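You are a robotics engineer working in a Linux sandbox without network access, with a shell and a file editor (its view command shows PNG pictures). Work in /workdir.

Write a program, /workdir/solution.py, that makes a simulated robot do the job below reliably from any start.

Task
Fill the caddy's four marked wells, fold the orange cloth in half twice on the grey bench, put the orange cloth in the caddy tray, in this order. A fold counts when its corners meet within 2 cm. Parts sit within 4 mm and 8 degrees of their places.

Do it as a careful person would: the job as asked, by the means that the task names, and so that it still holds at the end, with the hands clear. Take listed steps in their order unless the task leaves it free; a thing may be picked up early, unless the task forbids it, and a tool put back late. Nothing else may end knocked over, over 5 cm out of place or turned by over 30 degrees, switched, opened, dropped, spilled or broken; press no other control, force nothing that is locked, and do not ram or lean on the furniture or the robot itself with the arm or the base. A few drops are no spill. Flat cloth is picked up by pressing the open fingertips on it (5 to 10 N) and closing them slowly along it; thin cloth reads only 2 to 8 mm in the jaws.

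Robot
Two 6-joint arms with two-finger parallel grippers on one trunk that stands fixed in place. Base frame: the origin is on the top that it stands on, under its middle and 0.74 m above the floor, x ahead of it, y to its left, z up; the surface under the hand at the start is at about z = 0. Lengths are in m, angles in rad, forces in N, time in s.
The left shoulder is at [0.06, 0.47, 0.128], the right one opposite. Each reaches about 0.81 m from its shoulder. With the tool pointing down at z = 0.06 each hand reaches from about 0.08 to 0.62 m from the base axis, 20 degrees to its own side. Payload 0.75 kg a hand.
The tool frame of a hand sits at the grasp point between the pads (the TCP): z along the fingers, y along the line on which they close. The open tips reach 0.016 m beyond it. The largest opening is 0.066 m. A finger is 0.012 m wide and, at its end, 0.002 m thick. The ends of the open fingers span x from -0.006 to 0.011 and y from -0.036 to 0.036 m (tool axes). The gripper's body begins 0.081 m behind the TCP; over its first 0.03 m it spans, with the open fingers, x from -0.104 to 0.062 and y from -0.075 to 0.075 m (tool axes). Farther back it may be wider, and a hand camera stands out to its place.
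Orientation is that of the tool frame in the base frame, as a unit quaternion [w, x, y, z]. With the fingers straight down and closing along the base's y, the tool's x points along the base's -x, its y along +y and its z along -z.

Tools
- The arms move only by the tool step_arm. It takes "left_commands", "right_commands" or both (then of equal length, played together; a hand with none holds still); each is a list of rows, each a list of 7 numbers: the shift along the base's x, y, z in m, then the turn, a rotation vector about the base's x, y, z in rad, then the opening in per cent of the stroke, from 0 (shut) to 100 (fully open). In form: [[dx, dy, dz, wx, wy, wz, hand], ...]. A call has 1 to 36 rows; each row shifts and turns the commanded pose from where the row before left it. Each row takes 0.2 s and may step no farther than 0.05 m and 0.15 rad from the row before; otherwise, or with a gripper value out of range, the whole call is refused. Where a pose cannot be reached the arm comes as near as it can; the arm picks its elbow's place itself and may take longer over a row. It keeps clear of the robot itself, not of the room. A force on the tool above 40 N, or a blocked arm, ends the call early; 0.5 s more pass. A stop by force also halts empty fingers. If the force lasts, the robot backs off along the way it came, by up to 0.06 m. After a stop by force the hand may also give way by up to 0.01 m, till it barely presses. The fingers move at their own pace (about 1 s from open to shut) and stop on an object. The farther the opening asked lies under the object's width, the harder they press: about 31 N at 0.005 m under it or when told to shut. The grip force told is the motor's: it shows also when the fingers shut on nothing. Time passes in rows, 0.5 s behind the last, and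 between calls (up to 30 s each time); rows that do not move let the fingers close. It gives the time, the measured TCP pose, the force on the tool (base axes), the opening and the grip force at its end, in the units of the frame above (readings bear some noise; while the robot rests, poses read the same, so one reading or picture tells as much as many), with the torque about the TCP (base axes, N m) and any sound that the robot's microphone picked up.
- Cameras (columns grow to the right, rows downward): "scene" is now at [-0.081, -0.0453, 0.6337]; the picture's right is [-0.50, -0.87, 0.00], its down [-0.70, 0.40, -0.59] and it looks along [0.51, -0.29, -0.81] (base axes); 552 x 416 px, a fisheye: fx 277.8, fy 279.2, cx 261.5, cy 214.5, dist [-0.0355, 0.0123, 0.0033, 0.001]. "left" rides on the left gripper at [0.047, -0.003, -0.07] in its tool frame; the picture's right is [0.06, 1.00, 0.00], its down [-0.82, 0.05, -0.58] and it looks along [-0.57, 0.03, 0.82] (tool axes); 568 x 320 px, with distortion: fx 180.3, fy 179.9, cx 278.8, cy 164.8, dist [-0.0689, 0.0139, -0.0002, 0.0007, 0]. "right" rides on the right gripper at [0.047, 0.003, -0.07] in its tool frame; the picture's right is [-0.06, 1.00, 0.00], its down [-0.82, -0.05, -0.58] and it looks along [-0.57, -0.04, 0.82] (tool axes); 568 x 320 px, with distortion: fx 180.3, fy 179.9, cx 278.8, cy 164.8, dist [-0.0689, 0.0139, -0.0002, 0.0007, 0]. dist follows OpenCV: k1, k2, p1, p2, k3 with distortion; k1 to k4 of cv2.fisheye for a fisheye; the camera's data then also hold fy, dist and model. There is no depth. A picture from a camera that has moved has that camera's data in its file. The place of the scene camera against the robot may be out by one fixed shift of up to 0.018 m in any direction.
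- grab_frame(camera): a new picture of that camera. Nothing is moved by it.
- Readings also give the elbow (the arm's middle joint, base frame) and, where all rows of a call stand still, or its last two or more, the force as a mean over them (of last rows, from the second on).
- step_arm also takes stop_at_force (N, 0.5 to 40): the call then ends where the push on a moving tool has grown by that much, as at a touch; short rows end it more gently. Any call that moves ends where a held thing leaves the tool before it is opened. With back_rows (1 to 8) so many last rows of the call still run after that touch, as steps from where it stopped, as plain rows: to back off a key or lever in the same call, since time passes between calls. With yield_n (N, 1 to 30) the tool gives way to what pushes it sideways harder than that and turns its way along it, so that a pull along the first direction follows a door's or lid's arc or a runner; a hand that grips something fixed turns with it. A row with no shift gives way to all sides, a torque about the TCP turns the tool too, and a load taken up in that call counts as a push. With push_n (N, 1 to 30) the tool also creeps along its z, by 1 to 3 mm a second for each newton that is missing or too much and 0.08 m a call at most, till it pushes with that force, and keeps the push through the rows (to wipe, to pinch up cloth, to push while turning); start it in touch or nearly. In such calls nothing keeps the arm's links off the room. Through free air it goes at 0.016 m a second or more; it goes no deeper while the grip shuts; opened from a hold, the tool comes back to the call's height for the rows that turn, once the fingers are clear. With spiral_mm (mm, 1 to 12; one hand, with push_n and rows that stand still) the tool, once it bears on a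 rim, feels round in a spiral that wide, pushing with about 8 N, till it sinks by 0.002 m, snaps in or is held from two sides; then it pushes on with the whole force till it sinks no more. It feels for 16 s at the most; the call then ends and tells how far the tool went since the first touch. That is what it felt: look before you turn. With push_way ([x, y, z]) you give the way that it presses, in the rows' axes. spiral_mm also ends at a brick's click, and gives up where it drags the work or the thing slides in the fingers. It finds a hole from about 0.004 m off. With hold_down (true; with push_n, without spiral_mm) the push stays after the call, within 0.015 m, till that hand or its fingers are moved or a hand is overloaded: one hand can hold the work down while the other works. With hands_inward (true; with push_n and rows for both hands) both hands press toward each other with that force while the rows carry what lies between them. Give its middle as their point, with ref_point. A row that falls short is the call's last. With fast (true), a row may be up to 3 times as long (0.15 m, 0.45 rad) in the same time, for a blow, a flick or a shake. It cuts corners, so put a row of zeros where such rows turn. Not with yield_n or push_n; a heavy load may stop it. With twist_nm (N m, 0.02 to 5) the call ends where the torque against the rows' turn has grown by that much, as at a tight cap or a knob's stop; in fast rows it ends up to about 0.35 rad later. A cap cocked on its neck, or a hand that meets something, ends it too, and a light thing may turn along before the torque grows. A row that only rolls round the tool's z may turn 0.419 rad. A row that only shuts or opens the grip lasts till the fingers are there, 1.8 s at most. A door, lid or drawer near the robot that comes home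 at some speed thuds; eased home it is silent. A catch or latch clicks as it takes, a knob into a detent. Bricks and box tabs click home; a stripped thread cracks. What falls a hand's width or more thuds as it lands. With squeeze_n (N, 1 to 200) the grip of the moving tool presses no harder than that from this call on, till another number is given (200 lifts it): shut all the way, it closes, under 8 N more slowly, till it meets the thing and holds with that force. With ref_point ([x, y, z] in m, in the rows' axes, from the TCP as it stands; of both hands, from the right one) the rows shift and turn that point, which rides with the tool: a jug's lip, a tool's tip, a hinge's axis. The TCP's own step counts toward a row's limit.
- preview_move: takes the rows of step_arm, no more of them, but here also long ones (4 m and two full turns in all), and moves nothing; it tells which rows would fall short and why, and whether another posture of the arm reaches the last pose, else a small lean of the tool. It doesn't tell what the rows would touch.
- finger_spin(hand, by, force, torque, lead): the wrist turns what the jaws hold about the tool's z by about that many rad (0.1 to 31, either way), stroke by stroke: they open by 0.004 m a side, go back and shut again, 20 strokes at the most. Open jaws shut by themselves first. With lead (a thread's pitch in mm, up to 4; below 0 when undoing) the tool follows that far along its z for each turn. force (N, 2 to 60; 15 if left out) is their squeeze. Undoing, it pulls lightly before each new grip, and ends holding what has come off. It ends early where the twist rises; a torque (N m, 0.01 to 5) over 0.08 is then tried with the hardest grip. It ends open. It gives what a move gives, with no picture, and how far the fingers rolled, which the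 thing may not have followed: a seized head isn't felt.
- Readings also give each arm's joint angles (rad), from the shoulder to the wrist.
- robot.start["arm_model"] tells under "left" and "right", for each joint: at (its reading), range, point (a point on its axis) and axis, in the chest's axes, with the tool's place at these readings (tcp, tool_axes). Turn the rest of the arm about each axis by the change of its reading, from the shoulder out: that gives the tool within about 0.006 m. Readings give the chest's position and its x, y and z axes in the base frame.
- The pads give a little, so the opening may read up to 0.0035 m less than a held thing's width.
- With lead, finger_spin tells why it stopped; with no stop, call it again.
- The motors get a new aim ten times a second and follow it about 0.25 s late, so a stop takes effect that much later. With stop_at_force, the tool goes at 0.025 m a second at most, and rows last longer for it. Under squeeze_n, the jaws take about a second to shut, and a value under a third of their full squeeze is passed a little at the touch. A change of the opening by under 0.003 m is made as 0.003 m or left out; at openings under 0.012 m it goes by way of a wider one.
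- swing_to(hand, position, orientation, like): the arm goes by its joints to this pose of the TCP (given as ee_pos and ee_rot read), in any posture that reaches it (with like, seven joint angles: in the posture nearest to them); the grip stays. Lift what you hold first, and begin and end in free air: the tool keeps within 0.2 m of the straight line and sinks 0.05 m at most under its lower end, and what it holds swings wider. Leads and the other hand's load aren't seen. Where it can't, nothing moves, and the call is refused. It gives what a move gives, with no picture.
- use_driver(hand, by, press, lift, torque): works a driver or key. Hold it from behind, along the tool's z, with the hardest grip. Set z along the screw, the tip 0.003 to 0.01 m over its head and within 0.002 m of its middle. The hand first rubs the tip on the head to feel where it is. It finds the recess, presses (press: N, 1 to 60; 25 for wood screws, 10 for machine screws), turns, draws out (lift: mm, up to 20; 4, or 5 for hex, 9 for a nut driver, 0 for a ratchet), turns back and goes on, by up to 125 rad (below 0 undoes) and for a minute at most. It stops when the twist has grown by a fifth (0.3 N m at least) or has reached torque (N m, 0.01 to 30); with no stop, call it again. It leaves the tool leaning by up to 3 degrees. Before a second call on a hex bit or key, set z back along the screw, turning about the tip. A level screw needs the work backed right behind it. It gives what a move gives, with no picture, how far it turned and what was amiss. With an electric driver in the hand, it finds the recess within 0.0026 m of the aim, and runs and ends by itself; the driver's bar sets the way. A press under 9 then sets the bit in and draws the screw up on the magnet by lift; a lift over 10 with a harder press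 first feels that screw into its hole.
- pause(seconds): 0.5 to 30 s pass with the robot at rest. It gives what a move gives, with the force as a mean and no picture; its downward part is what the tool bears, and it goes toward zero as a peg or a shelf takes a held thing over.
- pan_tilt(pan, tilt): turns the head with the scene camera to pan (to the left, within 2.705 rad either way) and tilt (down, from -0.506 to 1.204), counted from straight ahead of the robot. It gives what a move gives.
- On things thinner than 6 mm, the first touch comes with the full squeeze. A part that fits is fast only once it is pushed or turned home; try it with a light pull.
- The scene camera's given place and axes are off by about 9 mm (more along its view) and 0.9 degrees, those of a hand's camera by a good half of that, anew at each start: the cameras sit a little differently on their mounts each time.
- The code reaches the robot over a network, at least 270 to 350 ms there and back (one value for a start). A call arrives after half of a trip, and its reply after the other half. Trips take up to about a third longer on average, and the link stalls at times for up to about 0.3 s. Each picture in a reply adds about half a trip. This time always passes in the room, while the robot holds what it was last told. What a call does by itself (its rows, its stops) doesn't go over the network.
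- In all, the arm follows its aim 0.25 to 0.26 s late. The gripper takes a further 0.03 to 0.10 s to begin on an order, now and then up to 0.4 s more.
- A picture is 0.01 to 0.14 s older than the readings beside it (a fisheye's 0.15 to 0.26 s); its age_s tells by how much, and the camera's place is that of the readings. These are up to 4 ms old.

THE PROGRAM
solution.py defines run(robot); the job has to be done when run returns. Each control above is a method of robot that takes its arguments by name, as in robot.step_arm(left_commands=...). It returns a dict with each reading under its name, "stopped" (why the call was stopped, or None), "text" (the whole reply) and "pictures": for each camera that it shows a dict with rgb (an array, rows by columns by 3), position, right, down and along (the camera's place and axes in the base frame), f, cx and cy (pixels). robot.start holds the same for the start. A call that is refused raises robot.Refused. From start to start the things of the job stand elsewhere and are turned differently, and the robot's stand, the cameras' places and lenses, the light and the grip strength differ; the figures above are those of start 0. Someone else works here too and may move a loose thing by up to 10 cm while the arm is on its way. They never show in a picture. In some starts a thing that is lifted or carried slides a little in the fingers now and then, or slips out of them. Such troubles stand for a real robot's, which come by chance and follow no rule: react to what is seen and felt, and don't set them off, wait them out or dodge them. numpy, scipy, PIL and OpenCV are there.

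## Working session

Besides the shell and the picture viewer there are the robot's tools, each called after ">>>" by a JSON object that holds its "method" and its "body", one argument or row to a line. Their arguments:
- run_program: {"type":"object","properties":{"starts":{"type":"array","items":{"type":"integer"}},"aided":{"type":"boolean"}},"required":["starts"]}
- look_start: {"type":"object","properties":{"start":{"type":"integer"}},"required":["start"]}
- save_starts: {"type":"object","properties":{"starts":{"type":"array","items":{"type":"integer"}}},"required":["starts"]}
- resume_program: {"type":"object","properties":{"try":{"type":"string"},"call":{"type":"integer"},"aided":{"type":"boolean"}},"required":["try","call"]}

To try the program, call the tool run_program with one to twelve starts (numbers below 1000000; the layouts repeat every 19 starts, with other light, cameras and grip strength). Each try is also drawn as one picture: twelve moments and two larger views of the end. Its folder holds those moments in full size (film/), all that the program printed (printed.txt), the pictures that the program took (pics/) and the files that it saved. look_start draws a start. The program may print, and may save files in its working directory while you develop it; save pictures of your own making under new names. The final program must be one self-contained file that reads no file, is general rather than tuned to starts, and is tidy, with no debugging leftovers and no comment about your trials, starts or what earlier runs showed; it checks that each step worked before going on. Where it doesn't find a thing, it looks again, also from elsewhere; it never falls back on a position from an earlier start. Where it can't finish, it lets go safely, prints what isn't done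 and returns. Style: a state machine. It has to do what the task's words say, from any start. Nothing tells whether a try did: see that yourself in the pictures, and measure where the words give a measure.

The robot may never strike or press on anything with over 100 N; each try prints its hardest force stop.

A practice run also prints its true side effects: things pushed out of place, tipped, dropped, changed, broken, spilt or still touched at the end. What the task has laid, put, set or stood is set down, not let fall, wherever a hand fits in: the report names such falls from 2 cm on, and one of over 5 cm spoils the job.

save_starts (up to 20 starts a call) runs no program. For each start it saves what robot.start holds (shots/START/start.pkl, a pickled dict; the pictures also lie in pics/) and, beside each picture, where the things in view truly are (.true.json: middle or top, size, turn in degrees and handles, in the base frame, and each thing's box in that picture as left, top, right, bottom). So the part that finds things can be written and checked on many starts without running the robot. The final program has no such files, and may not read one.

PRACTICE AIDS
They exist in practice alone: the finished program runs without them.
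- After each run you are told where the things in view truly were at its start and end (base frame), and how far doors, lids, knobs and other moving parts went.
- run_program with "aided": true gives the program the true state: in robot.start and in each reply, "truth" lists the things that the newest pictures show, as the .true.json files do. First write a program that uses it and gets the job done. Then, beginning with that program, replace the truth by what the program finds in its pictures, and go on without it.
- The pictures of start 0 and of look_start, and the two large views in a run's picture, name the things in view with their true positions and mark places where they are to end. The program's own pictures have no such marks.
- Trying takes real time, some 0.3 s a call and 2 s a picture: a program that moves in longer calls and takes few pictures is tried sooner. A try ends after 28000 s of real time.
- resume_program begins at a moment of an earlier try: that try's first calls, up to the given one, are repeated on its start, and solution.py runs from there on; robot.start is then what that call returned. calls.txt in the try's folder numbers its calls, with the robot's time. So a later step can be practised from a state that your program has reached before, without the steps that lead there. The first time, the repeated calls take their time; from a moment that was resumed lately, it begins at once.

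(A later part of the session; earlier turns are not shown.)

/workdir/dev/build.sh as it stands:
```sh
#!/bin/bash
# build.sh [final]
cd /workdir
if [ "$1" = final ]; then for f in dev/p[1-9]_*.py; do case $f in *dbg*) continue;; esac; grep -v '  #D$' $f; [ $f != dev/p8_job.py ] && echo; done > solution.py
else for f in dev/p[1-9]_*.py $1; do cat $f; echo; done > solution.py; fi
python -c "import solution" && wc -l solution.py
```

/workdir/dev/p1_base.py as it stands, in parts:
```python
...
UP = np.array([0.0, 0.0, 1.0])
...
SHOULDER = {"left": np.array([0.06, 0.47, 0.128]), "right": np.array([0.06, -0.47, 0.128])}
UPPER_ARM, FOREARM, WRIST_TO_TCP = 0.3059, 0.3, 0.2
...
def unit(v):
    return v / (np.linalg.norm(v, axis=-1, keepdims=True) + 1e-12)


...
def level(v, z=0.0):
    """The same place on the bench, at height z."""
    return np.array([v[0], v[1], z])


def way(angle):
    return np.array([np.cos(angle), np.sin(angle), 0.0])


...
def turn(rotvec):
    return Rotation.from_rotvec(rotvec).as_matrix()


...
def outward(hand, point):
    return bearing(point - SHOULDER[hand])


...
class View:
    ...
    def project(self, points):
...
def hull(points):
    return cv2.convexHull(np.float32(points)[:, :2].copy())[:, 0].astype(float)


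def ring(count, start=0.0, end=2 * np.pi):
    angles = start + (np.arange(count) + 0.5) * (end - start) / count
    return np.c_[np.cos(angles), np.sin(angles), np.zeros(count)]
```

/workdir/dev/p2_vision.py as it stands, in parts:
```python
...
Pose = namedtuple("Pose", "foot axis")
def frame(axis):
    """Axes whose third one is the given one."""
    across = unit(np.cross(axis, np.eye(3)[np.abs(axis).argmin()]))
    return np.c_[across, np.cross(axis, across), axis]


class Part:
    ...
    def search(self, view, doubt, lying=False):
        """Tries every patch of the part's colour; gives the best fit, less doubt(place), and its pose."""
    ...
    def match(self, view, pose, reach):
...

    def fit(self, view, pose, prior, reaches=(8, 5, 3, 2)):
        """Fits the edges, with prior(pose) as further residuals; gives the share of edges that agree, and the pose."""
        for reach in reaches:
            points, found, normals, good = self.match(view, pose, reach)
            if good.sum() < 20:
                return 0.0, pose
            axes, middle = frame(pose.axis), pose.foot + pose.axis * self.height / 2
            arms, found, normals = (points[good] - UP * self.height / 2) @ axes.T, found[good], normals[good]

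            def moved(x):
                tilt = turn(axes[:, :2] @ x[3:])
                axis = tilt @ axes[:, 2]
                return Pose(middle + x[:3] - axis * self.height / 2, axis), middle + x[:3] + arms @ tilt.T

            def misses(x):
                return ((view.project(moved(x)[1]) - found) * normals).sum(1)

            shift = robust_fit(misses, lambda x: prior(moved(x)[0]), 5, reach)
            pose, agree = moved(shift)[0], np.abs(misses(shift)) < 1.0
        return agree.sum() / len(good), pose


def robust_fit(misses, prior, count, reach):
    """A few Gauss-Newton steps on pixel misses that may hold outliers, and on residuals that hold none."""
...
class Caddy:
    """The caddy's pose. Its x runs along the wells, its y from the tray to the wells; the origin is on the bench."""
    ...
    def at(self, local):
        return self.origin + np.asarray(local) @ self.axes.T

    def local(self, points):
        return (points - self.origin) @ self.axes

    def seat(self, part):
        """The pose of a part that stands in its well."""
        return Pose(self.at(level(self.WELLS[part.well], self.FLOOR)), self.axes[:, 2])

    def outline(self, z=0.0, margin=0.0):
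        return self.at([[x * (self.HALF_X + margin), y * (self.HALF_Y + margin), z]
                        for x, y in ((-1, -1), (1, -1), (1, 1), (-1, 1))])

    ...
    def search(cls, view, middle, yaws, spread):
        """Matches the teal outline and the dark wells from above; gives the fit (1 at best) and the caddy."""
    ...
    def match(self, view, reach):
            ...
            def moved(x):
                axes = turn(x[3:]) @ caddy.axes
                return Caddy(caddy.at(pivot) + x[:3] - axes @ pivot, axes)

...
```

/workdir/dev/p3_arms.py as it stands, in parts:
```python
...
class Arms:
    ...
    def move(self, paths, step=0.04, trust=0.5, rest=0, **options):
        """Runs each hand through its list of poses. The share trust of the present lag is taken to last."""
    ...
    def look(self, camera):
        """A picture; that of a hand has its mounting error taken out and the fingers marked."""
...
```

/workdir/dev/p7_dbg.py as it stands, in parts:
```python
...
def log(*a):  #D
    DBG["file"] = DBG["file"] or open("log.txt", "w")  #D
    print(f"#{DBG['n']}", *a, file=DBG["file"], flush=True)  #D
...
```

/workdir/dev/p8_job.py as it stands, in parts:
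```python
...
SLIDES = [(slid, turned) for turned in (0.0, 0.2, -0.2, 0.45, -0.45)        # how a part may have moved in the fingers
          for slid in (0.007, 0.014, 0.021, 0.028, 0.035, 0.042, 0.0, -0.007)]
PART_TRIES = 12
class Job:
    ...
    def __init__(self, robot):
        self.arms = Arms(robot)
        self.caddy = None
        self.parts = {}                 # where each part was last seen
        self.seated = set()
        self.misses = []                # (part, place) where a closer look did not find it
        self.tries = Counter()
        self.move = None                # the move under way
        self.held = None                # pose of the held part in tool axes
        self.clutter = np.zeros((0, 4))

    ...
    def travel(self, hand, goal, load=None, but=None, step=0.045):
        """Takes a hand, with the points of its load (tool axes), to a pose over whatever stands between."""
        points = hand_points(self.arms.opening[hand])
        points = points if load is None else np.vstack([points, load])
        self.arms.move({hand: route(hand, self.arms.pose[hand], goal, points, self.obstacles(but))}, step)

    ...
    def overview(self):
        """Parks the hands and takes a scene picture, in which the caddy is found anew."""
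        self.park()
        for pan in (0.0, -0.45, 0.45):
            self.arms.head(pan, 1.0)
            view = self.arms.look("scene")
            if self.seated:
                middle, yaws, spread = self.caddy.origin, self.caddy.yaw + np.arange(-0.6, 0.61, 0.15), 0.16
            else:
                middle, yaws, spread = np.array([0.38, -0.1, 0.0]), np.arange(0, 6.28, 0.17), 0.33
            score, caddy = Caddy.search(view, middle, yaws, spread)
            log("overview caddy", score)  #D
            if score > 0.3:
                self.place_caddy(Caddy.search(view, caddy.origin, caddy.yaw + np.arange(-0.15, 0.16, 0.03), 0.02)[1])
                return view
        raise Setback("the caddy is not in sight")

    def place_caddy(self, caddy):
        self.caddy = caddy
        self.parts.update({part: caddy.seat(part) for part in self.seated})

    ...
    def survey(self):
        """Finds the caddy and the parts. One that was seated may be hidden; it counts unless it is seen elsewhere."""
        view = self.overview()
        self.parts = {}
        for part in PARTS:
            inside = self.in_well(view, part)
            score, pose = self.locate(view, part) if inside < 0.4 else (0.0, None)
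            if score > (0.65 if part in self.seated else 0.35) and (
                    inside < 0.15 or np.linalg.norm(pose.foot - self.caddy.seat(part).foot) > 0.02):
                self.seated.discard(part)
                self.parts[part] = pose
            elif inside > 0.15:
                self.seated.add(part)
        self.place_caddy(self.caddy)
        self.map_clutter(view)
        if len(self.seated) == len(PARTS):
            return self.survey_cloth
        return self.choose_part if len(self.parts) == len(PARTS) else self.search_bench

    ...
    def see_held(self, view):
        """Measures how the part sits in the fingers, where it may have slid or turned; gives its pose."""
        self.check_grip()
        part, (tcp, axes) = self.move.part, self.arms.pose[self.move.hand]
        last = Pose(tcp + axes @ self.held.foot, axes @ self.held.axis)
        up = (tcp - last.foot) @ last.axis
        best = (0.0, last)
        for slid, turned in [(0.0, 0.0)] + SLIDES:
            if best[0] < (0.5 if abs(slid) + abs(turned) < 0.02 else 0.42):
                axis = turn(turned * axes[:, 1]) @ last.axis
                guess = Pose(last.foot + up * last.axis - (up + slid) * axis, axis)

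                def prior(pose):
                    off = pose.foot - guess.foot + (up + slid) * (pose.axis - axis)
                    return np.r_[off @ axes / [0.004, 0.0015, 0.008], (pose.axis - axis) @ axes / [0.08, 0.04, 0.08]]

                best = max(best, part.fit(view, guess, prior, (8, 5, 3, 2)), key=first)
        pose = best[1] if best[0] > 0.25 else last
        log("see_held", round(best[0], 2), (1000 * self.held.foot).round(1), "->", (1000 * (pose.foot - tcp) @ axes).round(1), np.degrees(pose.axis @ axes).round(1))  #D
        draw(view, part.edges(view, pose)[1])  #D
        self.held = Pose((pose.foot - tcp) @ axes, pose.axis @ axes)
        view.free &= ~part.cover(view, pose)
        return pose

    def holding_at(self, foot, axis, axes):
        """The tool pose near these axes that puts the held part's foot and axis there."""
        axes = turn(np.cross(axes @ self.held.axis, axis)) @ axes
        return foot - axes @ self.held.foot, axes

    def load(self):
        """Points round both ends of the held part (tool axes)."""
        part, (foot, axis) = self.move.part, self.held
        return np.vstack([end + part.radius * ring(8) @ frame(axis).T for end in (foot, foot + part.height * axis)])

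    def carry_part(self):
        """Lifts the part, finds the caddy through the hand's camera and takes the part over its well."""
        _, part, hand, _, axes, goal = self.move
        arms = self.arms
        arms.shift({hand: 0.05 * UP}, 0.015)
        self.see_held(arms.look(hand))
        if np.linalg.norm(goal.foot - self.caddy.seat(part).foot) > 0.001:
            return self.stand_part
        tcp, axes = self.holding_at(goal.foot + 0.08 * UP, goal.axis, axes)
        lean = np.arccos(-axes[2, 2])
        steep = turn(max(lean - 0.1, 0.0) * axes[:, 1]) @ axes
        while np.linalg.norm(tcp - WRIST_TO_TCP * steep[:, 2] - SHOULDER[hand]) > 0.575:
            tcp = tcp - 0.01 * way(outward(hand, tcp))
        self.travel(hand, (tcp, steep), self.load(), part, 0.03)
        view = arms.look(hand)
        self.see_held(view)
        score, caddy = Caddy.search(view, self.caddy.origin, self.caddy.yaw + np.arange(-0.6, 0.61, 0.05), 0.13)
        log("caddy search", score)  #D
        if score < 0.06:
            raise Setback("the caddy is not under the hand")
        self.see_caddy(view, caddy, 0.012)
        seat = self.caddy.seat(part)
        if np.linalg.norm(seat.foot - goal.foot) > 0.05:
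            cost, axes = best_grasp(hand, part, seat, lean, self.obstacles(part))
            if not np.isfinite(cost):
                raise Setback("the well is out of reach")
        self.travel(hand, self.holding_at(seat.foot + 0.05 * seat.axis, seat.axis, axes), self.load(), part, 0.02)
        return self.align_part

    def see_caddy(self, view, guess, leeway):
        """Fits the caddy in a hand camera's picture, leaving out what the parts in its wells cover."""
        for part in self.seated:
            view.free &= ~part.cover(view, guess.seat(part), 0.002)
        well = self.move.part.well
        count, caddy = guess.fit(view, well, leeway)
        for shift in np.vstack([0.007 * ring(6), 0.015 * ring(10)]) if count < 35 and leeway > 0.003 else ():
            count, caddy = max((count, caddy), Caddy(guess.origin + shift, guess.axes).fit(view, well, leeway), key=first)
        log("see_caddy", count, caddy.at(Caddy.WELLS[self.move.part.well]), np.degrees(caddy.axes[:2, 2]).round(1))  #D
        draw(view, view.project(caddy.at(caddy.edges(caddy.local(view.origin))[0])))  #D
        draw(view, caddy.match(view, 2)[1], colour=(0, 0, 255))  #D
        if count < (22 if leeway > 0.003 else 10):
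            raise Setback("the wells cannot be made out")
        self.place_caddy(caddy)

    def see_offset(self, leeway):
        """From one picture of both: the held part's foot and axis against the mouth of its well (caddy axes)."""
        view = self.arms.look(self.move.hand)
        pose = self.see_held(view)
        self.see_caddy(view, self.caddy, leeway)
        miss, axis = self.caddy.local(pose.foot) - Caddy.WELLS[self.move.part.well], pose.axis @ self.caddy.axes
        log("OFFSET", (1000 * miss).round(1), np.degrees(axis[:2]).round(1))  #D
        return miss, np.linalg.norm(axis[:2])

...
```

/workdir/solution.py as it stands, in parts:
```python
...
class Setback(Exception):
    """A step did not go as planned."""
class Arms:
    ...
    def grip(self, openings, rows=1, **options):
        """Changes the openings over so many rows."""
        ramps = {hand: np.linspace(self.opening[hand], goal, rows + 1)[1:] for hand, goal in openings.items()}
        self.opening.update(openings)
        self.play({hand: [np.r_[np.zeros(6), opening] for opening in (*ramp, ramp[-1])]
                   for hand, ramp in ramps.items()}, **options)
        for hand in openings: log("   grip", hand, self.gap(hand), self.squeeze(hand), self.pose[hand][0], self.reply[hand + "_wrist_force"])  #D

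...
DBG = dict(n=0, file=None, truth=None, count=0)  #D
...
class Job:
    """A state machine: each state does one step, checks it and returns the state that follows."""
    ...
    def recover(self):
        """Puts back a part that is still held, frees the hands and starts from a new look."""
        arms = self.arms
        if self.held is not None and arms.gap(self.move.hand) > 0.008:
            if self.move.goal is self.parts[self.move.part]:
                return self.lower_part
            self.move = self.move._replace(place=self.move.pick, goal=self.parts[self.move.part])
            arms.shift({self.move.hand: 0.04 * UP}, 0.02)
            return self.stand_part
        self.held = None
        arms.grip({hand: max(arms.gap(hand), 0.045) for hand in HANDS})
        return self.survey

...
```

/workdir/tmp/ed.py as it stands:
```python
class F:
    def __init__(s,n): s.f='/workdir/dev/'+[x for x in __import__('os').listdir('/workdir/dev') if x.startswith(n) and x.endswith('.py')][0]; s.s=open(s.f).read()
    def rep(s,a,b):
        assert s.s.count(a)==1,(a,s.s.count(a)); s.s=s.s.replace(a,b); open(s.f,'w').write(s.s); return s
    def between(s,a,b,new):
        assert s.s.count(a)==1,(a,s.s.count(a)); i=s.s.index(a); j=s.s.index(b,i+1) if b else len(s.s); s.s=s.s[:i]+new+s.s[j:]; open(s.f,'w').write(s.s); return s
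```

View /workdir/tmp/a.png

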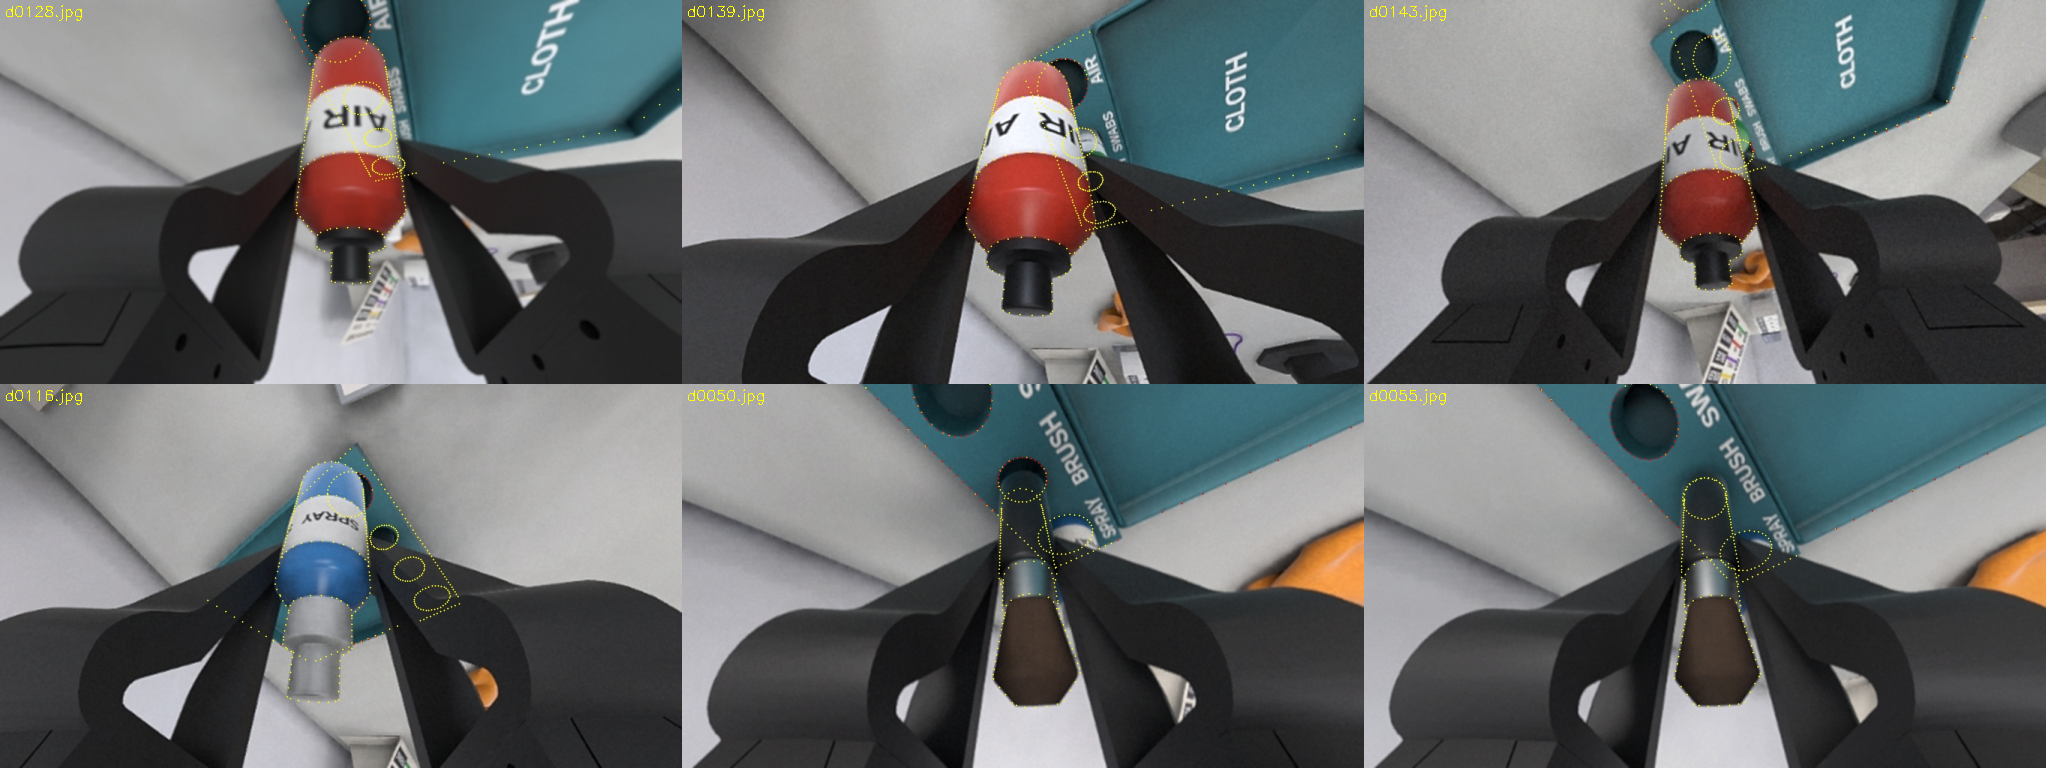

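```bash
cd /workdir; python3 - <<'E'
exec(open('/workdir/tmp/ed.py').read())
f=F('p2')
f.rep('''    def fit(self, view, pose, prior, reaches=(8, 5, 3, 2)):
        """Fits the edges, with prior(pose) as further residuals; gives the share of edges that agree, and the pose."""
        for reach in reaches:''','''    def agreement(self, view, pose):
        """The share of the part's edges that the picture shows where the pose has them."""
        points, found, _, good = self.match(view, pose, 2)
        misses = np.linalg.norm(view.project(pose.foot + points @ frame(pose.axis).T) - found, axis=1)
        return (good & (misses < 1.0)).sum() / max(len(good), 40)

    def fit(self, view, pose, prior):
        """Fits the edges, with prior(pose) as further residuals; gives the share that agree, and the pose."""
        for reach in (8, 5, 3, 2):''')
f.rep('''            shift = robust_fit(misses, lambda x: prior(moved(x)[0]), 5, reach)
            pose, agree = moved(shift)[0], np.abs(misses(shift)) < 1.0
        return agree.sum() / len(good), pose
''','''            pose = moved(robust_fit(misses, lambda x: prior(moved(x)[0]), 5, reach))[0]
        return self.agreement(view, pose), pose
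''')
f.rep('''    def outline(self, z=0.0, margin=0.0):''','''    def mouth(self, view, part):
        """The pixels that show the inside of a part's well."""
        pixels = view.project(self.at(self.WELLS[part.well] + (self.RADII[part.well] + 0.003) * ring(16)))
        cover = np.zeros((view.height, view.width), np.uint8)
        return cv2.fillConvexPoly(cover, np.int32(hull(pixels.clip(-2000, 2000))), 1) > 0

    def outline(self, z=0.0, margin=0.0):''')
f=F('p8')
f.rep('''        self.caddy = None
''','''        self.caddy = None
        self.caddy_seen = None          # the caddy as the scene camera has it
        self.caddy_error = None         # the caddy as the right hand has it, in the axes of caddy_seen
''')
f.rep('''                self.place_caddy(Caddy.search(view, caddy.origin, caddy.yaw + np.arange(-0.15, 0.16, 0.03), 0.02)[1])
''','''                self.caddy_seen = Caddy.search(view, caddy.origin, caddy.yaw + np.arange(-0.15, 0.16, 0.02), 0.02)[1]
                self.place_caddy(self.caddy_seen)
''')
f.between('        best = (0.0, last)\n','        pose = best[1] if','''        free, view.free = view.free, view.free & ~self.caddy.mouth(view, part)
        best = (part.agreement(view, last) + 0.06, last)
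        for slid, turned in SLIDES:
            if best[0] < 0.4 or slid == turned == 0:
                axis = turn(turned * axes[:, 1]) @ last.axis
                guess = Pose(last.foot + up * last.axis - (up + slid) * axis, axis)

                def prior(pose):
                    off = pose.foot - guess.foot + (up + slid) * (pose.axis - axis)
                    return np.r_[off @ axes / [0.004, 0.0015, 0.008], (pose.axis - axis) @ axes / [0.06, 0.04, 0.06]]

                share, pose = part.fit(view, guess, prior)
                best = max(best, (share - 2 * abs(slid) - 0.2 * abs(turned), pose), key=first)
''')
f.rep("        view.free &= ~part.cover(view, pose)\n","        view.free = free & ~part.cover(view, pose)\n")
f.rep("for slid in (0.007, 0.014, 0.021, 0.028, 0.035, 0.042, 0.0, -0.007)]","for slid in (0.0, 0.007, 0.014, 0.021, 0.028, 0.035, 0.042, -0.007)]")
f.between('        tcp, axes = self.holding_at(goal.foot + 0.08','        seat = self.caddy.seat(part)\n        if np.linalg','''        seen, error = self.caddy_seen, self.caddy_error
        if error:
            self.place_caddy(Caddy(seen.at(error.origin), seen.axes @ error.axes))
        tcp, axes = self.holding_at(self.caddy.seat(part).foot + 0.08 * UP, UP, axes)
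        lean = np.arccos(-axes[2, 2])
        steep = turn(max(lean - 0.22, 0.0) * axes[:, 1]) @ axes
        tcp = tcp + 0.01 * unit(level(-steep[:, 0]))
        while np.linalg.norm(tcp - WRIST_TO_TCP * steep[:, 2] - SHOULDER[hand]) > 0.58:
            tcp = tcp - 0.01 * way(outward(hand, tcp))
        self.travel(hand, (tcp, steep), self.load(), part, 0.03)
        view = arms.look(hand)
        self.see_held(view)
        score, found = Caddy.search(view, self.caddy.origin, self.caddy.yaw + np.arange(-0.6, 0.61, 0.05), 0.13)
        log("caddy search", score)  #D
        self.see_caddy(view, [self.caddy] + [found] * (score > 0.05), 0.01)
''')
f.between('    def see_caddy(','        log("see_caddy"','''    def see_caddy(self, view, guesses, leeway):
        """Fits the caddy in a hand camera's picture, leaving out what the parts in its wells cover."""
        def fit(guess):
            view.free = ~np.any([~free] + [part.cover(view, guess.seat(part), 0.002) for part in self.seated], 0)
            return guess.fit(view, self.move.part.well, leeway)

        free = view.free
        count, caddy = max(map(fit, guesses), key=first)
        if count < 45 and leeway > 0.003:
            shifted = [Caddy(guess.origin + shift, guess.axes) for guess in guesses
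                       for shift in np.vstack([0.007 * ring(6), 0.015 * ring(10)])]
            count, caddy = max((count + 3, caddy), *map(fit, shifted), key=first)
''')
f.rep("self.see_caddy(view, self.caddy, leeway)","self.see_caddy(view, [self.caddy], leeway)")
f.rep('''        self.seated.add(part)
        self.parts[part] = self.caddy.seat(part)
        return self.release_part''','''        self.seated.add(part)
        self.parts[part] = self.caddy.seat(part)
        self.caddy_error = Caddy(self.caddy_seen.local(self.caddy.origin), self.caddy_seen.axes.T @ self.caddy.axes)
        return self.release_part''')
f.rep("if count < (22 if leeway > 0.003 else 10):","if count < (20 if leeway > 0.003 else 10):")
E
dev/build.sh; grep -n "\.fit(" dev/p8_job.py | cut -c1-150; grep "^#16[0-9] \|^#17[0-2] " runs/011_start3/log.txt | cut -c1-150 | grep -v "settle\|in_well\|locate\|lying"
```

```text
1277 solution.py
189:        best = part.fit(view, last, upright if last.axis[2] > 0.7 else fallen) if tracking else (0.0, None)
194:                    best = max(best, part.fit(view, pose, fallen if lying else upright), key=first)
261:                share, pose = part.fit(view, guess, prior)
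315:            return guess.fit(view, self.move.part.well, leeway)
#160    grip right 0.037 0.0 [ 0.1907 -0.151   0.055 ] [-0.6, -0.7, 1.5]
#161    grip right 0.0331 25.1 [ 0.1913 -0.1514  0.0551] [-0.3, 0.7, 1.7]
#161 == STATE carry_part 293.3 spray bottle
#162 STOP stopped in row 4 (right hand): the held thing left the tool; the commanded pose is now the measured one
#162 SETBACK stopped in row 4 (right hand): the held thing left the tool; the commanded pose is now the measured one
#162 == STATE recover 295.3 spray bottle
#163    move right [ 0.1901 -0.1536  0.1357] lag [-0.1 -1.3 -7.3] [-0.7  0.2 -0.2] F [1.2, 1.3, -7.2] 0.0198 25.1
#163 == STATE stand_part 296.5 spray bottle
#164    move right [ 0.1904 -0.1504  0.0902] lag [-0.2  1.8  7.8] [ 0.6 -0.7  0.1] F [-0.5, 0.4, 5.3] 0.0198 25.4
#165 see_held 0.79 [18.9  0.  50.8] -> [27.6  0.4 90.4] [-16.9  -0.2 -54.7]
#166    move right [ 0.1918 -0.1543  0.1075] lag [-2.1 -1.8 -9.2] [-0.9  0.8 -0.4] F [0.8, 2.2, -5.9] 0.0198 24.9
#167    grip right 0.0198 25.2 [ 0.1911 -0.1547  0.0987] [1.3, 4.6, 1.0]
#167 == STATE release_part 302.4 spray bottle
#168    grip right 0.0469 0.0 [ 0.1911 -0.1549  0.0985] [0.4, 2.8, 1.5]
#169    move right [ 0.1911 -0.1547  0.1807] lag [0.5 0.  0.4] [-0.9  0.9 -0.2] F [0.8, 1.4, -5.2] 0.0469 0.1
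#169 == STATE survey 306.4 spray bottle
#170    move right [ 0.25 -0.47  0.25] lag [-0.4  2.5  7.8] [ 0.1 -0.2  0.1] F [-3.5, 0.8, -5.3] 0.0469 0.1
#172 overview caddy 0.5252581405690261
#172 == STATE choose_part 311.2 spray bottle
#172 plan spray bottle 1.392229651183818 right Pose(foot=array([ 0.4373, -0.2893,  0.004 ]), axis=array([0., 0., 1.]))
#172 == STATE approach_part 311.2 spray bottle
```

```bash
cd /workdir; python3 - <<'E'
exec(open('/workdir/tmp/ed.py').read())
f=F('p8')
f.rep('''            arms.shift({self.move.hand: 0.04 * UP}, 0.02)
            return self.stand_part''','''            arms.shift({self.move.hand: 0.04 * UP}, 0.02)
            self.see_held(arms.look(self.move.hand))
            return self.stand_part''')
E
cat > dev/x_drop.py <<'E'

_carry = Job.carry_part
def carry_part(self):
    part, hand, arms = self.move.part, self.move.hand, self.arms
    rng = DBG.setdefault("rng", np.random.default_rng(int(1e4 * abs(self.caddy.origin[0]))))
    if not self.tries["x" + part.name] and self.tries["xn"] < 2 and (rng.random() < 0.6 or part.well == 3):
        self.tries["x" + part.name] = 1; self.tries["xn"] += 1
        tcp, axes = arms.pose[hand]
        goal = tcp + rng.random() * 0.6 * level(self.caddy.origin - tcp) + 0.035 * UP
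        self.travel(hand, (goal, turn(0.45 * way(6.28 * rng.random())) @ axes), self.load(), part, 0.03)
        log("DROP", part.name, goal)
        arms.grip({hand: 0.06})
        raise Setback("dropped")
    return _carry(self)
Job.carry_part = carry_part
E
dev/build.sh dev/x_drop.py; tail -5 solution.py
```

```text
1294 solution.py
        arms.grip({hand: 0.06})
        raise Setback("dropped")
    return _carry(self)
Job.carry_part = carry_part
```

>>> {"method": "run_program", "body": {
  "starts": [12,17,3,16,4,2,9,14],
  "aided": true
}}

```text
start 12: the program ran to its end; ended at 654 s after 303 calls; force stops 0; side effects: none; picture: runs/012_start12/film.png
truly, at the start (base frame, m): teal caddy middle [0.333, -0.15, 0.014], turned -88.0 degrees; small spray bottle middle [0.425, 0.03, 0.05], turned 118.0 degrees; lens brush middle [0.367, 0.043, 0.048], turned 144.0 degrees; swab tube middle [0.267, 0.153, 0.04], turned 179.0 degrees; air duster can middle [0.295, 0.084, 0.05], turned 105.0 degrees; orange cloth middle [0.363, 0.211, 0.019], its own corners [[0.293, 0.271, 0.013], [0.349, 0.213, 0.001], [0.311, 0.169, 0.011], [0.437, 0.275, 0.003]], 24% lying open; grey bench top [0.341, 0.025, 0.0], turned -90.0 degrees; caddy tray top [0.305, -0.151, 0.004], turned -88.0 degrees; black panel meter middle [0.246, -0.31, 0.021], turned -90.0 degrees; white panel meter middle [0.326, -0.31, 0.021], turned -90.0 degrees; grey panel meter middle [0.406, -0.31, 0.021], turned -90.0 degrees; yellow patch lead middle [0.325, 0.484, 0.003]; purple patch lead middle [0.237, 0.484, 0.003]; black pointer knob middle [0.298, -0.388, 0.01], turned -90.0 degrees; blue pointer knob middle [0.237, -0.388, 0.01], turned -90.0 degrees; red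 mushroom head middle [0.364, -0.388, 0.013], turned -90.0 degrees
truly, at the end (base frame, m): teal caddy middle [0.333, -0.15, 0.014], turned -88.0 degrees; small spray bottle middle [0.428, -0.073, 0.054], turned -127.0 degrees; lens brush middle [0.298, 0.137, 0.012], turned 167.0 degrees; swab tube middle [0.433, -0.168, 0.044], turned 50.0 degrees; air duster can middle [0.371, 0.094, 0.019], turned 62.0 degrees; orange cloth middle [0.363, 0.211, 0.019], its own corners [[0.293, 0.271, 0.013], [0.349, 0.213, 0.001], [0.315, 0.169, 0.005], [0.437, 0.275, 0.003]], 24% lying open; grey bench top [0.341, 0.025, 0.0], turned -90.0 degrees; caddy tray top [0.305, -0.151, 0.004], turned -88.0 degrees; blue pointer knob middle [0.237, -0.388, 0.01], turned -90.0 degrees; purple patch lead middle [0.237, 0.484, 0.003]; black pointer knob middle [0.298, -0.388, 0.01], turned -90.0 degrees; red mushroom head middle [0.364, -0.388, 0.013], turned -90.0 degrees; yellow patch lead middle [0.325, 0.484, 0.003]; black panel meter middle [0.246, -0.31, 0.021], turned -90.0 degrees; purple network plug middle [0.217, 0.62, 0.007], turned 0.0 degrees; purple network plug middle [0.259, 0.62, 0.007], turned 0.0 degrees

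start 17: the program ran to its end; ended at 396 s after 210 calls; force stops 0; side effects: none; picture: runs/012_start17/film.png
truly, at the start (base frame, m): teal caddy middle [0.307, -0.144, 0.014], turned -79.0 degrees; small spray bottle middle [0.519, -0.038, 0.05], turned -24.0 degrees; lens brush middle [0.255, 0.113, 0.048], turned 115.0 degrees; swab tube middle [0.304, 0.053, 0.04], turned -46.0 degrees; air duster can middle [0.209, 0.048, 0.05], turned 170.0 degrees; orange cloth middle [0.393, 0.251, 0.02], its own corners [[0.309, 0.291, 0.01], [0.362, 0.243, 0.001], [0.367, 0.22, 0.011], [0.486, 0.321, 0.001]], 27% lying open; grey bench top [0.341, 0.025, 0.0], turned -90.0 degrees; caddy tray top [0.28, -0.149, 0.004], turned -79.0 degrees; white panel meter middle [0.326, -0.31, 0.021], turned -90.0 degrees; black panel meter middle [0.246, -0.31, 0.021], turned -90.0 degrees; grey panel meter middle [0.406, -0.31, 0.021], turned -90.0 degrees; red mushroom head middle [0.364, -0.388, 0.013], turned -90.0 degrees; black pointer knob middle [0.298, -0.388, 0.01], turned -90.0 degrees; yellow patch lead middle [0.326, 0.484, 0.003]; blue pointer knob middle [0.237, -0.388, 0.01], turned -90.0 degrees; purple patch lead middle [0.238, 0.484, 0.003]
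truly, at the end (base frame, m): teal caddy middle [0.307, -0.144, 0.014], turned -79.0 degrees; small spray bottle middle [0.389, -0.052, 0.054], turned -28.0 degrees; lens brush middle [0.26, -0.225, 0.016], turned 82.0 degrees; swab tube middle [0.407, -0.145, 0.044], turned -30.0 degrees; air duster can middle [0.418, -0.196, 0.054], turned 99.0 degrees; orange cloth middle [0.393, 0.251, 0.02], its own corners [[0.309, 0.291, 0.01], [0.362, 0.243, 0.001], [0.367, 0.22, 0.011], [0.486, 0.321, 0.001]], 27% lying open; grey bench top [0.341, 0.025, 0.0], turned -90.0 degrees; caddy tray top [0.28, -0.149, 0.004], turned -79.0 degrees; purple patch lead middle [0.238, 0.484, 0.003]; blue pointer knob middle [0.237, -0.388, 0.01], turned -90.0 degrees; black pointer knob middle [0.298, -0.388, 0.01], turned -90.0 degrees; purple network plug middle [0.217, 0.619, 0.007], turned 0.0 degrees; yellow patch lead middle [0.326, 0.484, 0.003]; red mushroom head middle [0.364, -0.388, 0.013], turned -90.0 degrees; purple network plug middle [0.259, 0.619, 0.007], turned 0.0 degrees; black panel meter middle [0.246, -0.31, 0.021], turned -90.0 degrees

start 3: the program ran to its end; ended at 323 s after 163 calls; force stops 1, the hardest at 40 N; side effects: none; picture: runs/012_start3/film.png
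truly, at the start (base frame, m): teal caddy middle [0.516, -0.179, 0.014], turned 108.0 degrees; small spray bottle middle [0.201, -0.143, 0.05], turned -166.0 degrees; lens brush middle [0.18, -0.049, 0.048], turned 2.0 degrees; swab tube middle [0.533, -0.012, 0.04], turned 11.0 degrees; air duster can middle [0.358, 0.005, 0.05], turned -92.0 degrees; orange cloth middle [0.323, 0.14, 0.02], its own corners [[0.249, 0.206, 0.016], [0.293, 0.138, 0.003], [0.28, 0.088, 0.001], [0.392, 0.219, 0.001]], 27% lying open; grey bench top [0.341, -0.025, 0.0], turned -90.0 degrees; caddy tray top [0.542, -0.171, 0.004], turned 108.0 degrees; grey panel meter middle [0.406, -0.36, 0.021], turned -90.0 degrees; white panel meter middle [0.326, -0.36, 0.021], turned -90.0 degrees; black panel meter middle [0.246, -0.36, 0.021], turned -90.0 degrees; red mushroom head middle [0.364, -0.438, 0.013], turned -90.0 degrees; black pointer knob middle [0.298, -0.438, 0.01], turned -90.0 degrees; yellow stop collar middle [0.441, -0.443, 0.005], turned -90.0 degrees; blue pointer knob middle [0.237, -0.438, 0.01], turned -90.0 degrees; yellow patch lead middle [0.325, 0.434, 0.003]
truly, at the end (base frame, m): teal caddy middle [0.516, -0.179, 0.014], turned 108.0 degrees; small spray bottle middle [0.445, -0.28, 0.054], turned -164.0 degrees; lens brush middle [0.429, -0.232, 0.052], turned -3.0 degrees; swab tube middle [0.609, -0.214, 0.018], turned 144.0 degrees; air duster can middle [0.399, -0.138, 0.054], turned -173.0 degrees; orange cloth middle [0.323, 0.14, 0.02], its own corners [[0.249, 0.206, 0.016], [0.293, 0.138, 0.003], [0.28, 0.088, 0.001], [0.392, 0.219, 0.001]], 27% lying open; grey bench top [0.341, -0.025, 0.0], turned -90.0 degrees; caddy tray top [0.542,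 -0.171, 0.004], turned 108.0 degrees; blue pointer knob middle [0.237, -0.438, 0.01], turned -90.0 degrees; purple network plug middle [0.217, 0.57, 0.007], turned 0.0 degrees; black pointer knob middle [0.298, -0.438, 0.01], turned -90.0 degrees; purple network plug middle [0.259, 0.57, 0.007], turned 0.0 degrees; purple patch lead middle [0.237, 0.434, 0.003]; black panel meter middle [0.246, -0.36, 0.021], turned -90.0 degrees; yellow network plug middle [0.305, 0.57, 0.007], turned 0.0 degrees; red mushroom head middle [0.364, -0.438, 0.013], turned -90.0 degrees

start 16: the program ran to its end; ended at 708 s after 374 calls; force stops 0; side effects: none; picture: runs/012_start16/film.png
truly, at the start (base frame, m): teal caddy middle [0.321, -0.179, 0.014], turned -85.0 degrees; small spray bottle middle [0.227, 0.073, 0.05], turned 87.0 degrees; lens brush middle [0.358, -0.008, 0.048], turned -159.0 degrees; swab tube middle [0.427, -0.011, 0.04], turned 175.0 degrees; air duster can middle [0.141, -0.033, 0.05], turned -3.0 degrees; orange cloth middle [0.388, 0.184, 0.019], its own corners [[0.3, 0.239, 0.022], [0.367, 0.189, 0.001], [0.359, 0.126, 0.012], [0.447, 0.275, 0.001]], 29% lying open; grey bench top [0.341, -0.025, 0.0], turned -90.0 degrees; caddy tray top [0.294, -0.181, 0.004], turned -85.0 degrees; grey panel meter middle [0.406, -0.36, 0.021], turned -90.0 degrees; white panel meter middle [0.326, -0.36, 0.021], turned -90.0 degrees; black panel meter middle [0.246, -0.36, 0.021], turned -90.0 degrees; red mushroom head middle [0.364, -0.438, 0.013], turned -90.0 degrees; black pointer knob middle [0.298, -0.438, 0.01], turned -90.0 degrees; yellow stop collar middle [0.441, -0.443, 0.005], turned -90.0 degrees; blue pointer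 knob middle [0.237, -0.438, 0.01], turned -90.0 degrees; yellow patch lead middle [0.326, 0.434, 0.003]
truly, at the end (base frame, m): teal caddy middle [0.321, -0.179, 0.014], turned -86.0 degrees; small spray bottle middle [0.414, -0.098, 0.054], turned -143.0 degrees; lens brush middle [0.418, -0.147, 0.052], turned 34.0 degrees; swab tube middle [0.422, -0.193, 0.044], turned -131.0 degrees; air duster can middle [0.424, -0.243, 0.054], turned -21.0 degrees; orange cloth middle [0.388, 0.184, 0.019], its own corners [[0.3, 0.239, 0.022], [0.367, 0.189, 0.001], [0.359, 0.126, 0.012], [0.447, 0.275, 0.001]], 29% lying open; grey bench top [0.341, -0.025, 0.0], turned -90.0 degrees; caddy tray top [0.293, -0.181, 0.004], turned -86.0 degrees; blue pointer knob middle [0.237, -0.438, 0.01], turned -90.0 degrees; black pointer knob middle [0.298, -0.438, 0.01], turned -90.0 degrees; purple network plug middle [0.217, 0.569, 0.007], turned 0.0 degrees; black panel meter middle [0.246, -0.36, 0.021], turned -90.0 degrees; purple patch lead middle [0.238, 0.434, 0.003]; purple network plug middle [0.259, 0.569, 0.007], turned 0.0 degrees; red mushroom head middle [0.364, -0.438, 0.013], turned -90.0 degrees; white panel meter middle [0.326, -0.36, 0.021], turned -90.0 degrees

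start 4: the program ran to its end; ended at 481 s after 242 calls; force stops 0; side effects: none; picture: runs/012_start4/film.png
truly, at the start (base frame, m): teal caddy middle [0.451, -0.165, 0.014], turned -95.0 degrees; small spray bottle middle [0.354, 0.017, 0.05], turned -80.0 degrees; lens brush middle [0.122, 0.057, 0.048], turned -86.0 degrees; swab tube middle [0.27, -0.082, 0.04], turned 108.0 degrees; air duster can middle [0.193, -0.052, 0.05], turned -31.0 degrees; orange cloth middle [0.366, 0.173, 0.019], its own corners [[0.302, 0.259, 0.037], [0.348, 0.176, 0.001], [0.317, 0.125, 0.022], [0.415, 0.273, 0.001]], 30% lying open; grey bench top [0.341, -0.025, 0.0], turned -90.0 degrees; caddy tray top [0.423, -0.163, 0.004], turned -95.0 degrees; white panel meter middle [0.326, -0.36, 0.021], turned -90.0 degrees; black panel meter middle [0.246, -0.36, 0.021], turned -90.0 degrees; grey panel meter middle [0.406, -0.36, 0.021], turned -90.0 degrees; yellow patch lead middle [0.326, 0.434, 0.003]; red mushroom head middle [0.364, -0.438, 0.013], turned -90.0 degrees; black pointer knob middle [0.298, -0.438, 0.01], turned -90.0 degrees; purple patch lead middle [0.238, 0.434, 0.003]; blue pointer knob middle [0.237, -0.438, 0.01], turned -90.0 degrees
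truly, at the end (base frame, m): teal caddy middle [0.45, -0.165, 0.014], turned -95.0 degrees; small spray bottle middle [0.364, -0.13, 0.021], turned -16.0 degrees; lens brush middle [0.549, -0.148, 0.052], turned 60.0 degrees; swab tube middle [0.545, -0.196, 0.044], turned 56.0 degrees; air duster can middle [0.542, -0.247, 0.054], turned -44.0 degrees; orange cloth middle [0.366, 0.173, 0.019], its own corners [[0.302, 0.259, 0.037], [0.348, 0.176, 0.001], [0.317, 0.125, 0.022], [0.415, 0.273, 0.001]], 30% lying open; grey bench top [0.341, -0.025, 0.0], turned -90.0 degrees; caddy tray top [0.422, -0.163, 0.004], turned -95.0 degrees; blue pointer knob middle [0.237, -0.438, 0.01], turned -90.0 degrees; black pointer knob middle [0.298, -0.438, 0.01], turned -90.0 degrees; purple network plug middle [0.217, 0.569, 0.007], turned 0.0 degrees; black panel meter middle [0.246, -0.36, 0.021], turned -90.0 degrees; purple patch lead middle [0.238, 0.434, 0.003]; purple network plug middle [0.259, 0.569, 0.007], turned 0.0 degrees; red mushroom head middle [0.364, -0.438, 0.013], turned -90.0 degrees; white panel meter middle [0.326, -0.36, 0.021], turned -90.0 degrees

start 2: the program ran to its end; ended at 301 s after 160 calls; force stops 0; side effects: none; picture: runs/012_start2/film.png
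truly, at the start (base frame, m): teal caddy middle [0.348, -0.215, 0.014], turned -91.0 degrees; small spray bottle middle [0.213, 0.121, 0.05], turned -128.0 degrees; lens brush middle [0.494, -0.028, 0.048], turned 159.0 degrees; swab tube middle [0.298, -0.034, 0.04], turned 46.0 degrees; air duster can middle [0.218, -0.021, 0.05], turned -30.0 degrees; orange cloth middle [0.363, 0.215, 0.019], its own corners [[0.291, 0.273, 0.012], [0.35, 0.22, 0.001], [0.323, 0.176, 0.025], [0.419, 0.305, 0.001]], 29% lying open; grey bench top [0.341, -0.025, 0.0], turned -90.0 degrees; caddy tray top [0.321, -0.214, 0.004], turned -91.0 degrees; white panel meter middle [0.326, -0.36, 0.021], turned -90.0 degrees; black panel meter middle [0.246, -0.36, 0.021], turned -90.0 degrees; grey panel meter middle [0.406, -0.36, 0.021], turned -90.0 degrees; yellow patch lead middle [0.325, 0.434, 0.003]; red mushroom head middle [0.364, -0.438, 0.013], turned -90.0 degrees; black pointer knob middle [0.298, -0.438, 0.01], turned -90.0 degrees; purple patch lead middle [0.237, 0.434, 0.003]; blue pointer knob middle [0.237, -0.438, 0.01], turned -90.0 degrees
truly, at the end (base frame, m): teal caddy middle [0.348, -0.215, 0.014], turned -91.0 degrees; small spray bottle middle [0.448, -0.142, 0.054], turned -133.0 degrees; lens brush middle [0.448, -0.191, 0.052], turned -81.0 degrees; swab tube middle [0.447, -0.236, 0.044], turned 59.0 degrees; air duster can middle [0.446, -0.289, 0.054], turned -42.0 degrees; orange cloth middle [0.363, 0.215, 0.019], its own corners [[0.291, 0.273, 0.012], [0.35, 0.22, 0.001], [0.323, 0.176, 0.025], [0.419, 0.305, 0.001]], 29% lying open; grey bench top [0.341, -0.025, 0.0], turned -90.0 degrees; caddy tray top [0.321, -0.214, 0.004], turned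 -91.0 degrees; blue pointer knob middle [0.237, -0.438, 0.01], turned -90.0 degrees; black pointer knob middle [0.298, -0.438, 0.01], turned -90.0 degrees; purple network plug middle [0.217, 0.57, 0.007], turned 0.0 degrees; purple patch lead middle [0.237, 0.434, 0.003]; purple network plug middle [0.259, 0.57, 0.007], turned 0.0 degrees; black panel meter middle [0.246, -0.36, 0.021], turned -90.0 degrees; red mushroom head middle [0.364, -0.438, 0.013], turned -90.0 degrees; white panel meter middle [0.326, -0.36, 0.021], turned -90.0 degrees

start 9: the program ran to its end; ended at 466 s after 231 calls; force stops 0; side effects: none; picture: runs/012_start9/film.png
truly, at the start (base frame, m): teal caddy middle [0.327, -0.187, 0.014], turned -86.0 degrees; small spray bottle middle [0.492, -0.134, 0.05], turned 58.0 degrees; lens brush middle [0.098, -0.083, 0.048], turned -86.0 degrees; swab tube middle [0.178, 0.065, 0.04], turned 120.0 degrees; air duster can middle [0.498, -0.023, 0.05], turned -6.0 degrees; orange cloth middle [0.371, 0.208, 0.02], its own corners [[0.322, 0.284, 0.006], [0.36, 0.205, 0.001], [0.314, 0.182, 0.006], [0.446, 0.281, 0.001]], 24% lying open; grey bench top [0.341, -0.025, 0.0], turned -90.0 degrees; caddy tray top [0.299, -0.188, 0.004], turned -86.0 degrees; white panel meter middle [0.326, -0.36, 0.021], turned -90.0 degrees; black panel meter middle [0.246, -0.36, 0.021], turned -90.0 degrees; grey panel meter middle [0.406, -0.36, 0.021], turned -90.0 degrees; red mushroom head middle [0.364, -0.438, 0.013], turned -90.0 degrees; black pointer knob middle [0.298, -0.438, 0.01], turned -90.0 degrees; blue pointer knob middle [0.237, -0.438, 0.01], turned -90.0 degrees; yellow stop collar middle [0.441, -0.443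, 0.005], turned -90.0 degrees; yellow patch lead middle [0.326, 0.434, 0.003]
truly, at the end (base frame, m): teal caddy middle [0.326, -0.187, 0.014], turned -86.0 degrees; small spray bottle middle [0.541, -0.207, 0.017], turned -144.0 degrees; lens brush middle [0.423, -0.154, 0.052], turned 46.0 degrees; swab tube middle [0.427, -0.201, 0.044], turned 103.0 degrees; air duster can middle [0.43, -0.252, 0.054], turned 19.0 degrees; orange cloth middle [0.371, 0.208, 0.02], its own corners [[0.322, 0.284, 0.006], [0.36, 0.205, 0.001], [0.314, 0.182, 0.006], [0.446, 0.281, 0.001]], 24% lying open; grey bench top [0.341, -0.025, 0.0], turned -90.0 degrees; caddy tray top [0.299, -0.189, 0.004], turned -86.0 degrees; blue pointer knob middle [0.237, -0.438, 0.01], turned -90.0 degrees; black pointer knob middle [0.298, -0.438, 0.01], turned -90.0 degrees; black panel meter middle [0.246, -0.36, 0.021], turned -90.0 degrees; purple network plug middle [0.217, 0.569, 0.007], turned 0.0 degrees; purple network plug middle [0.259, 0.569, 0.007], turned 0.0 degrees; purple patch lead middle [0.238, 0.434, 0.003]; white panel meter middle [0.326, -0.36, 0.021], turned -90.0 degrees; red mushroom head middle [0.364, -0.438, 0.013], turned -90.0 degrees

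start 14: the program ran to its end; ended at 432 s after 217 calls; force stops 0; side effects: none; picture: runs/012_start14/film.png
truly, at the start (base frame, m): teal caddy middle [0.295, -0.151, 0.014], turned -90.0 degrees; small spray bottle middle [0.337, 0.062, 0.05], turned -97.0 degrees; lens brush middle [0.397, 0.099, 0.048], turned -120.0 degrees; swab tube middle [0.52, -0.001, 0.04], turned 117.0 degrees; air duster can middle [0.23, 0.008, 0.05], turned 141.0 degrees; orange cloth middle [0.381, 0.261, 0.02], its own corners [[0.3, 0.298, 0.019], [0.354, 0.262, 0.003], [0.353, 0.197, 0.015], [0.416, 0.362, 0.001]], 28% lying open; grey bench top [0.341, 0.025, 0.0], turned -90.0 degrees; caddy tray top [0.267, -0.151, 0.004], turned -90.0 degrees; white panel meter middle [0.326, -0.31, 0.021], turned -90.0 degrees; grey panel meter middle [0.406, -0.31, 0.021], turned -90.0 degrees; black panel meter middle [0.246, -0.31, 0.021], turned -90.0 degrees; red mushroom head middle [0.364, -0.388, 0.013], turned -90.0 degrees; black pointer knob middle [0.298, -0.388, 0.01], turned -90.0 degrees; blue pointer knob middle [0.237, -0.388, 0.01], turned -90.0 degrees; yellow stop collar middle [0.441, -0.393, 0.005], turned -90.0 degrees; yellow patch lead middle [0.326, 0.484, 0.003]
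truly, at the end (base frame, m): teal caddy middle [0.295, -0.151, 0.014], turned -90.0 degrees; small spray bottle middle [0.393, -0.077, 0.054], turned 11.0 degrees; lens brush middle [0.392, -0.125, 0.052], turned -152.0 degrees; swab tube middle [0.204, -0.136, 0.019], turned 173.0 degrees; air duster can middle [0.392, -0.223, 0.054], turned 93.0 degrees; orange cloth middle [0.381, 0.261, 0.02], its own corners [[0.3, 0.298, 0.019], [0.354, 0.262, 0.003], [0.353, 0.197, 0.015], [0.416, 0.362, 0.001]], 28% lying open; grey bench top [0.341, 0.025, 0.0], turned -90.0 degrees; caddy tray top [0.267, -0.151, 0.004], turned -90.0 degrees; purple patch lead middle [0.238, 0.484, 0.003]; blue pointer knob middle [0.237, -0.388, 0.01], turned -90.0 degrees; black pointer knob middle [0.298, -0.388, 0.01], turned -90.0 degrees; yellow patch lead middle [0.326, 0.484, 0.003]; purple network plug middle [0.217, 0.619, 0.007], turned 0.0 degrees; purple network plug middle [0.259, 0.619, 0.007], turned 0.0 degrees; red mushroom head middle [0.364, -0.388, 0.013], turned -90.0 degrees; black panel meter middle [0.246, -0.31, 0.021], turned -90.0 degrees
```

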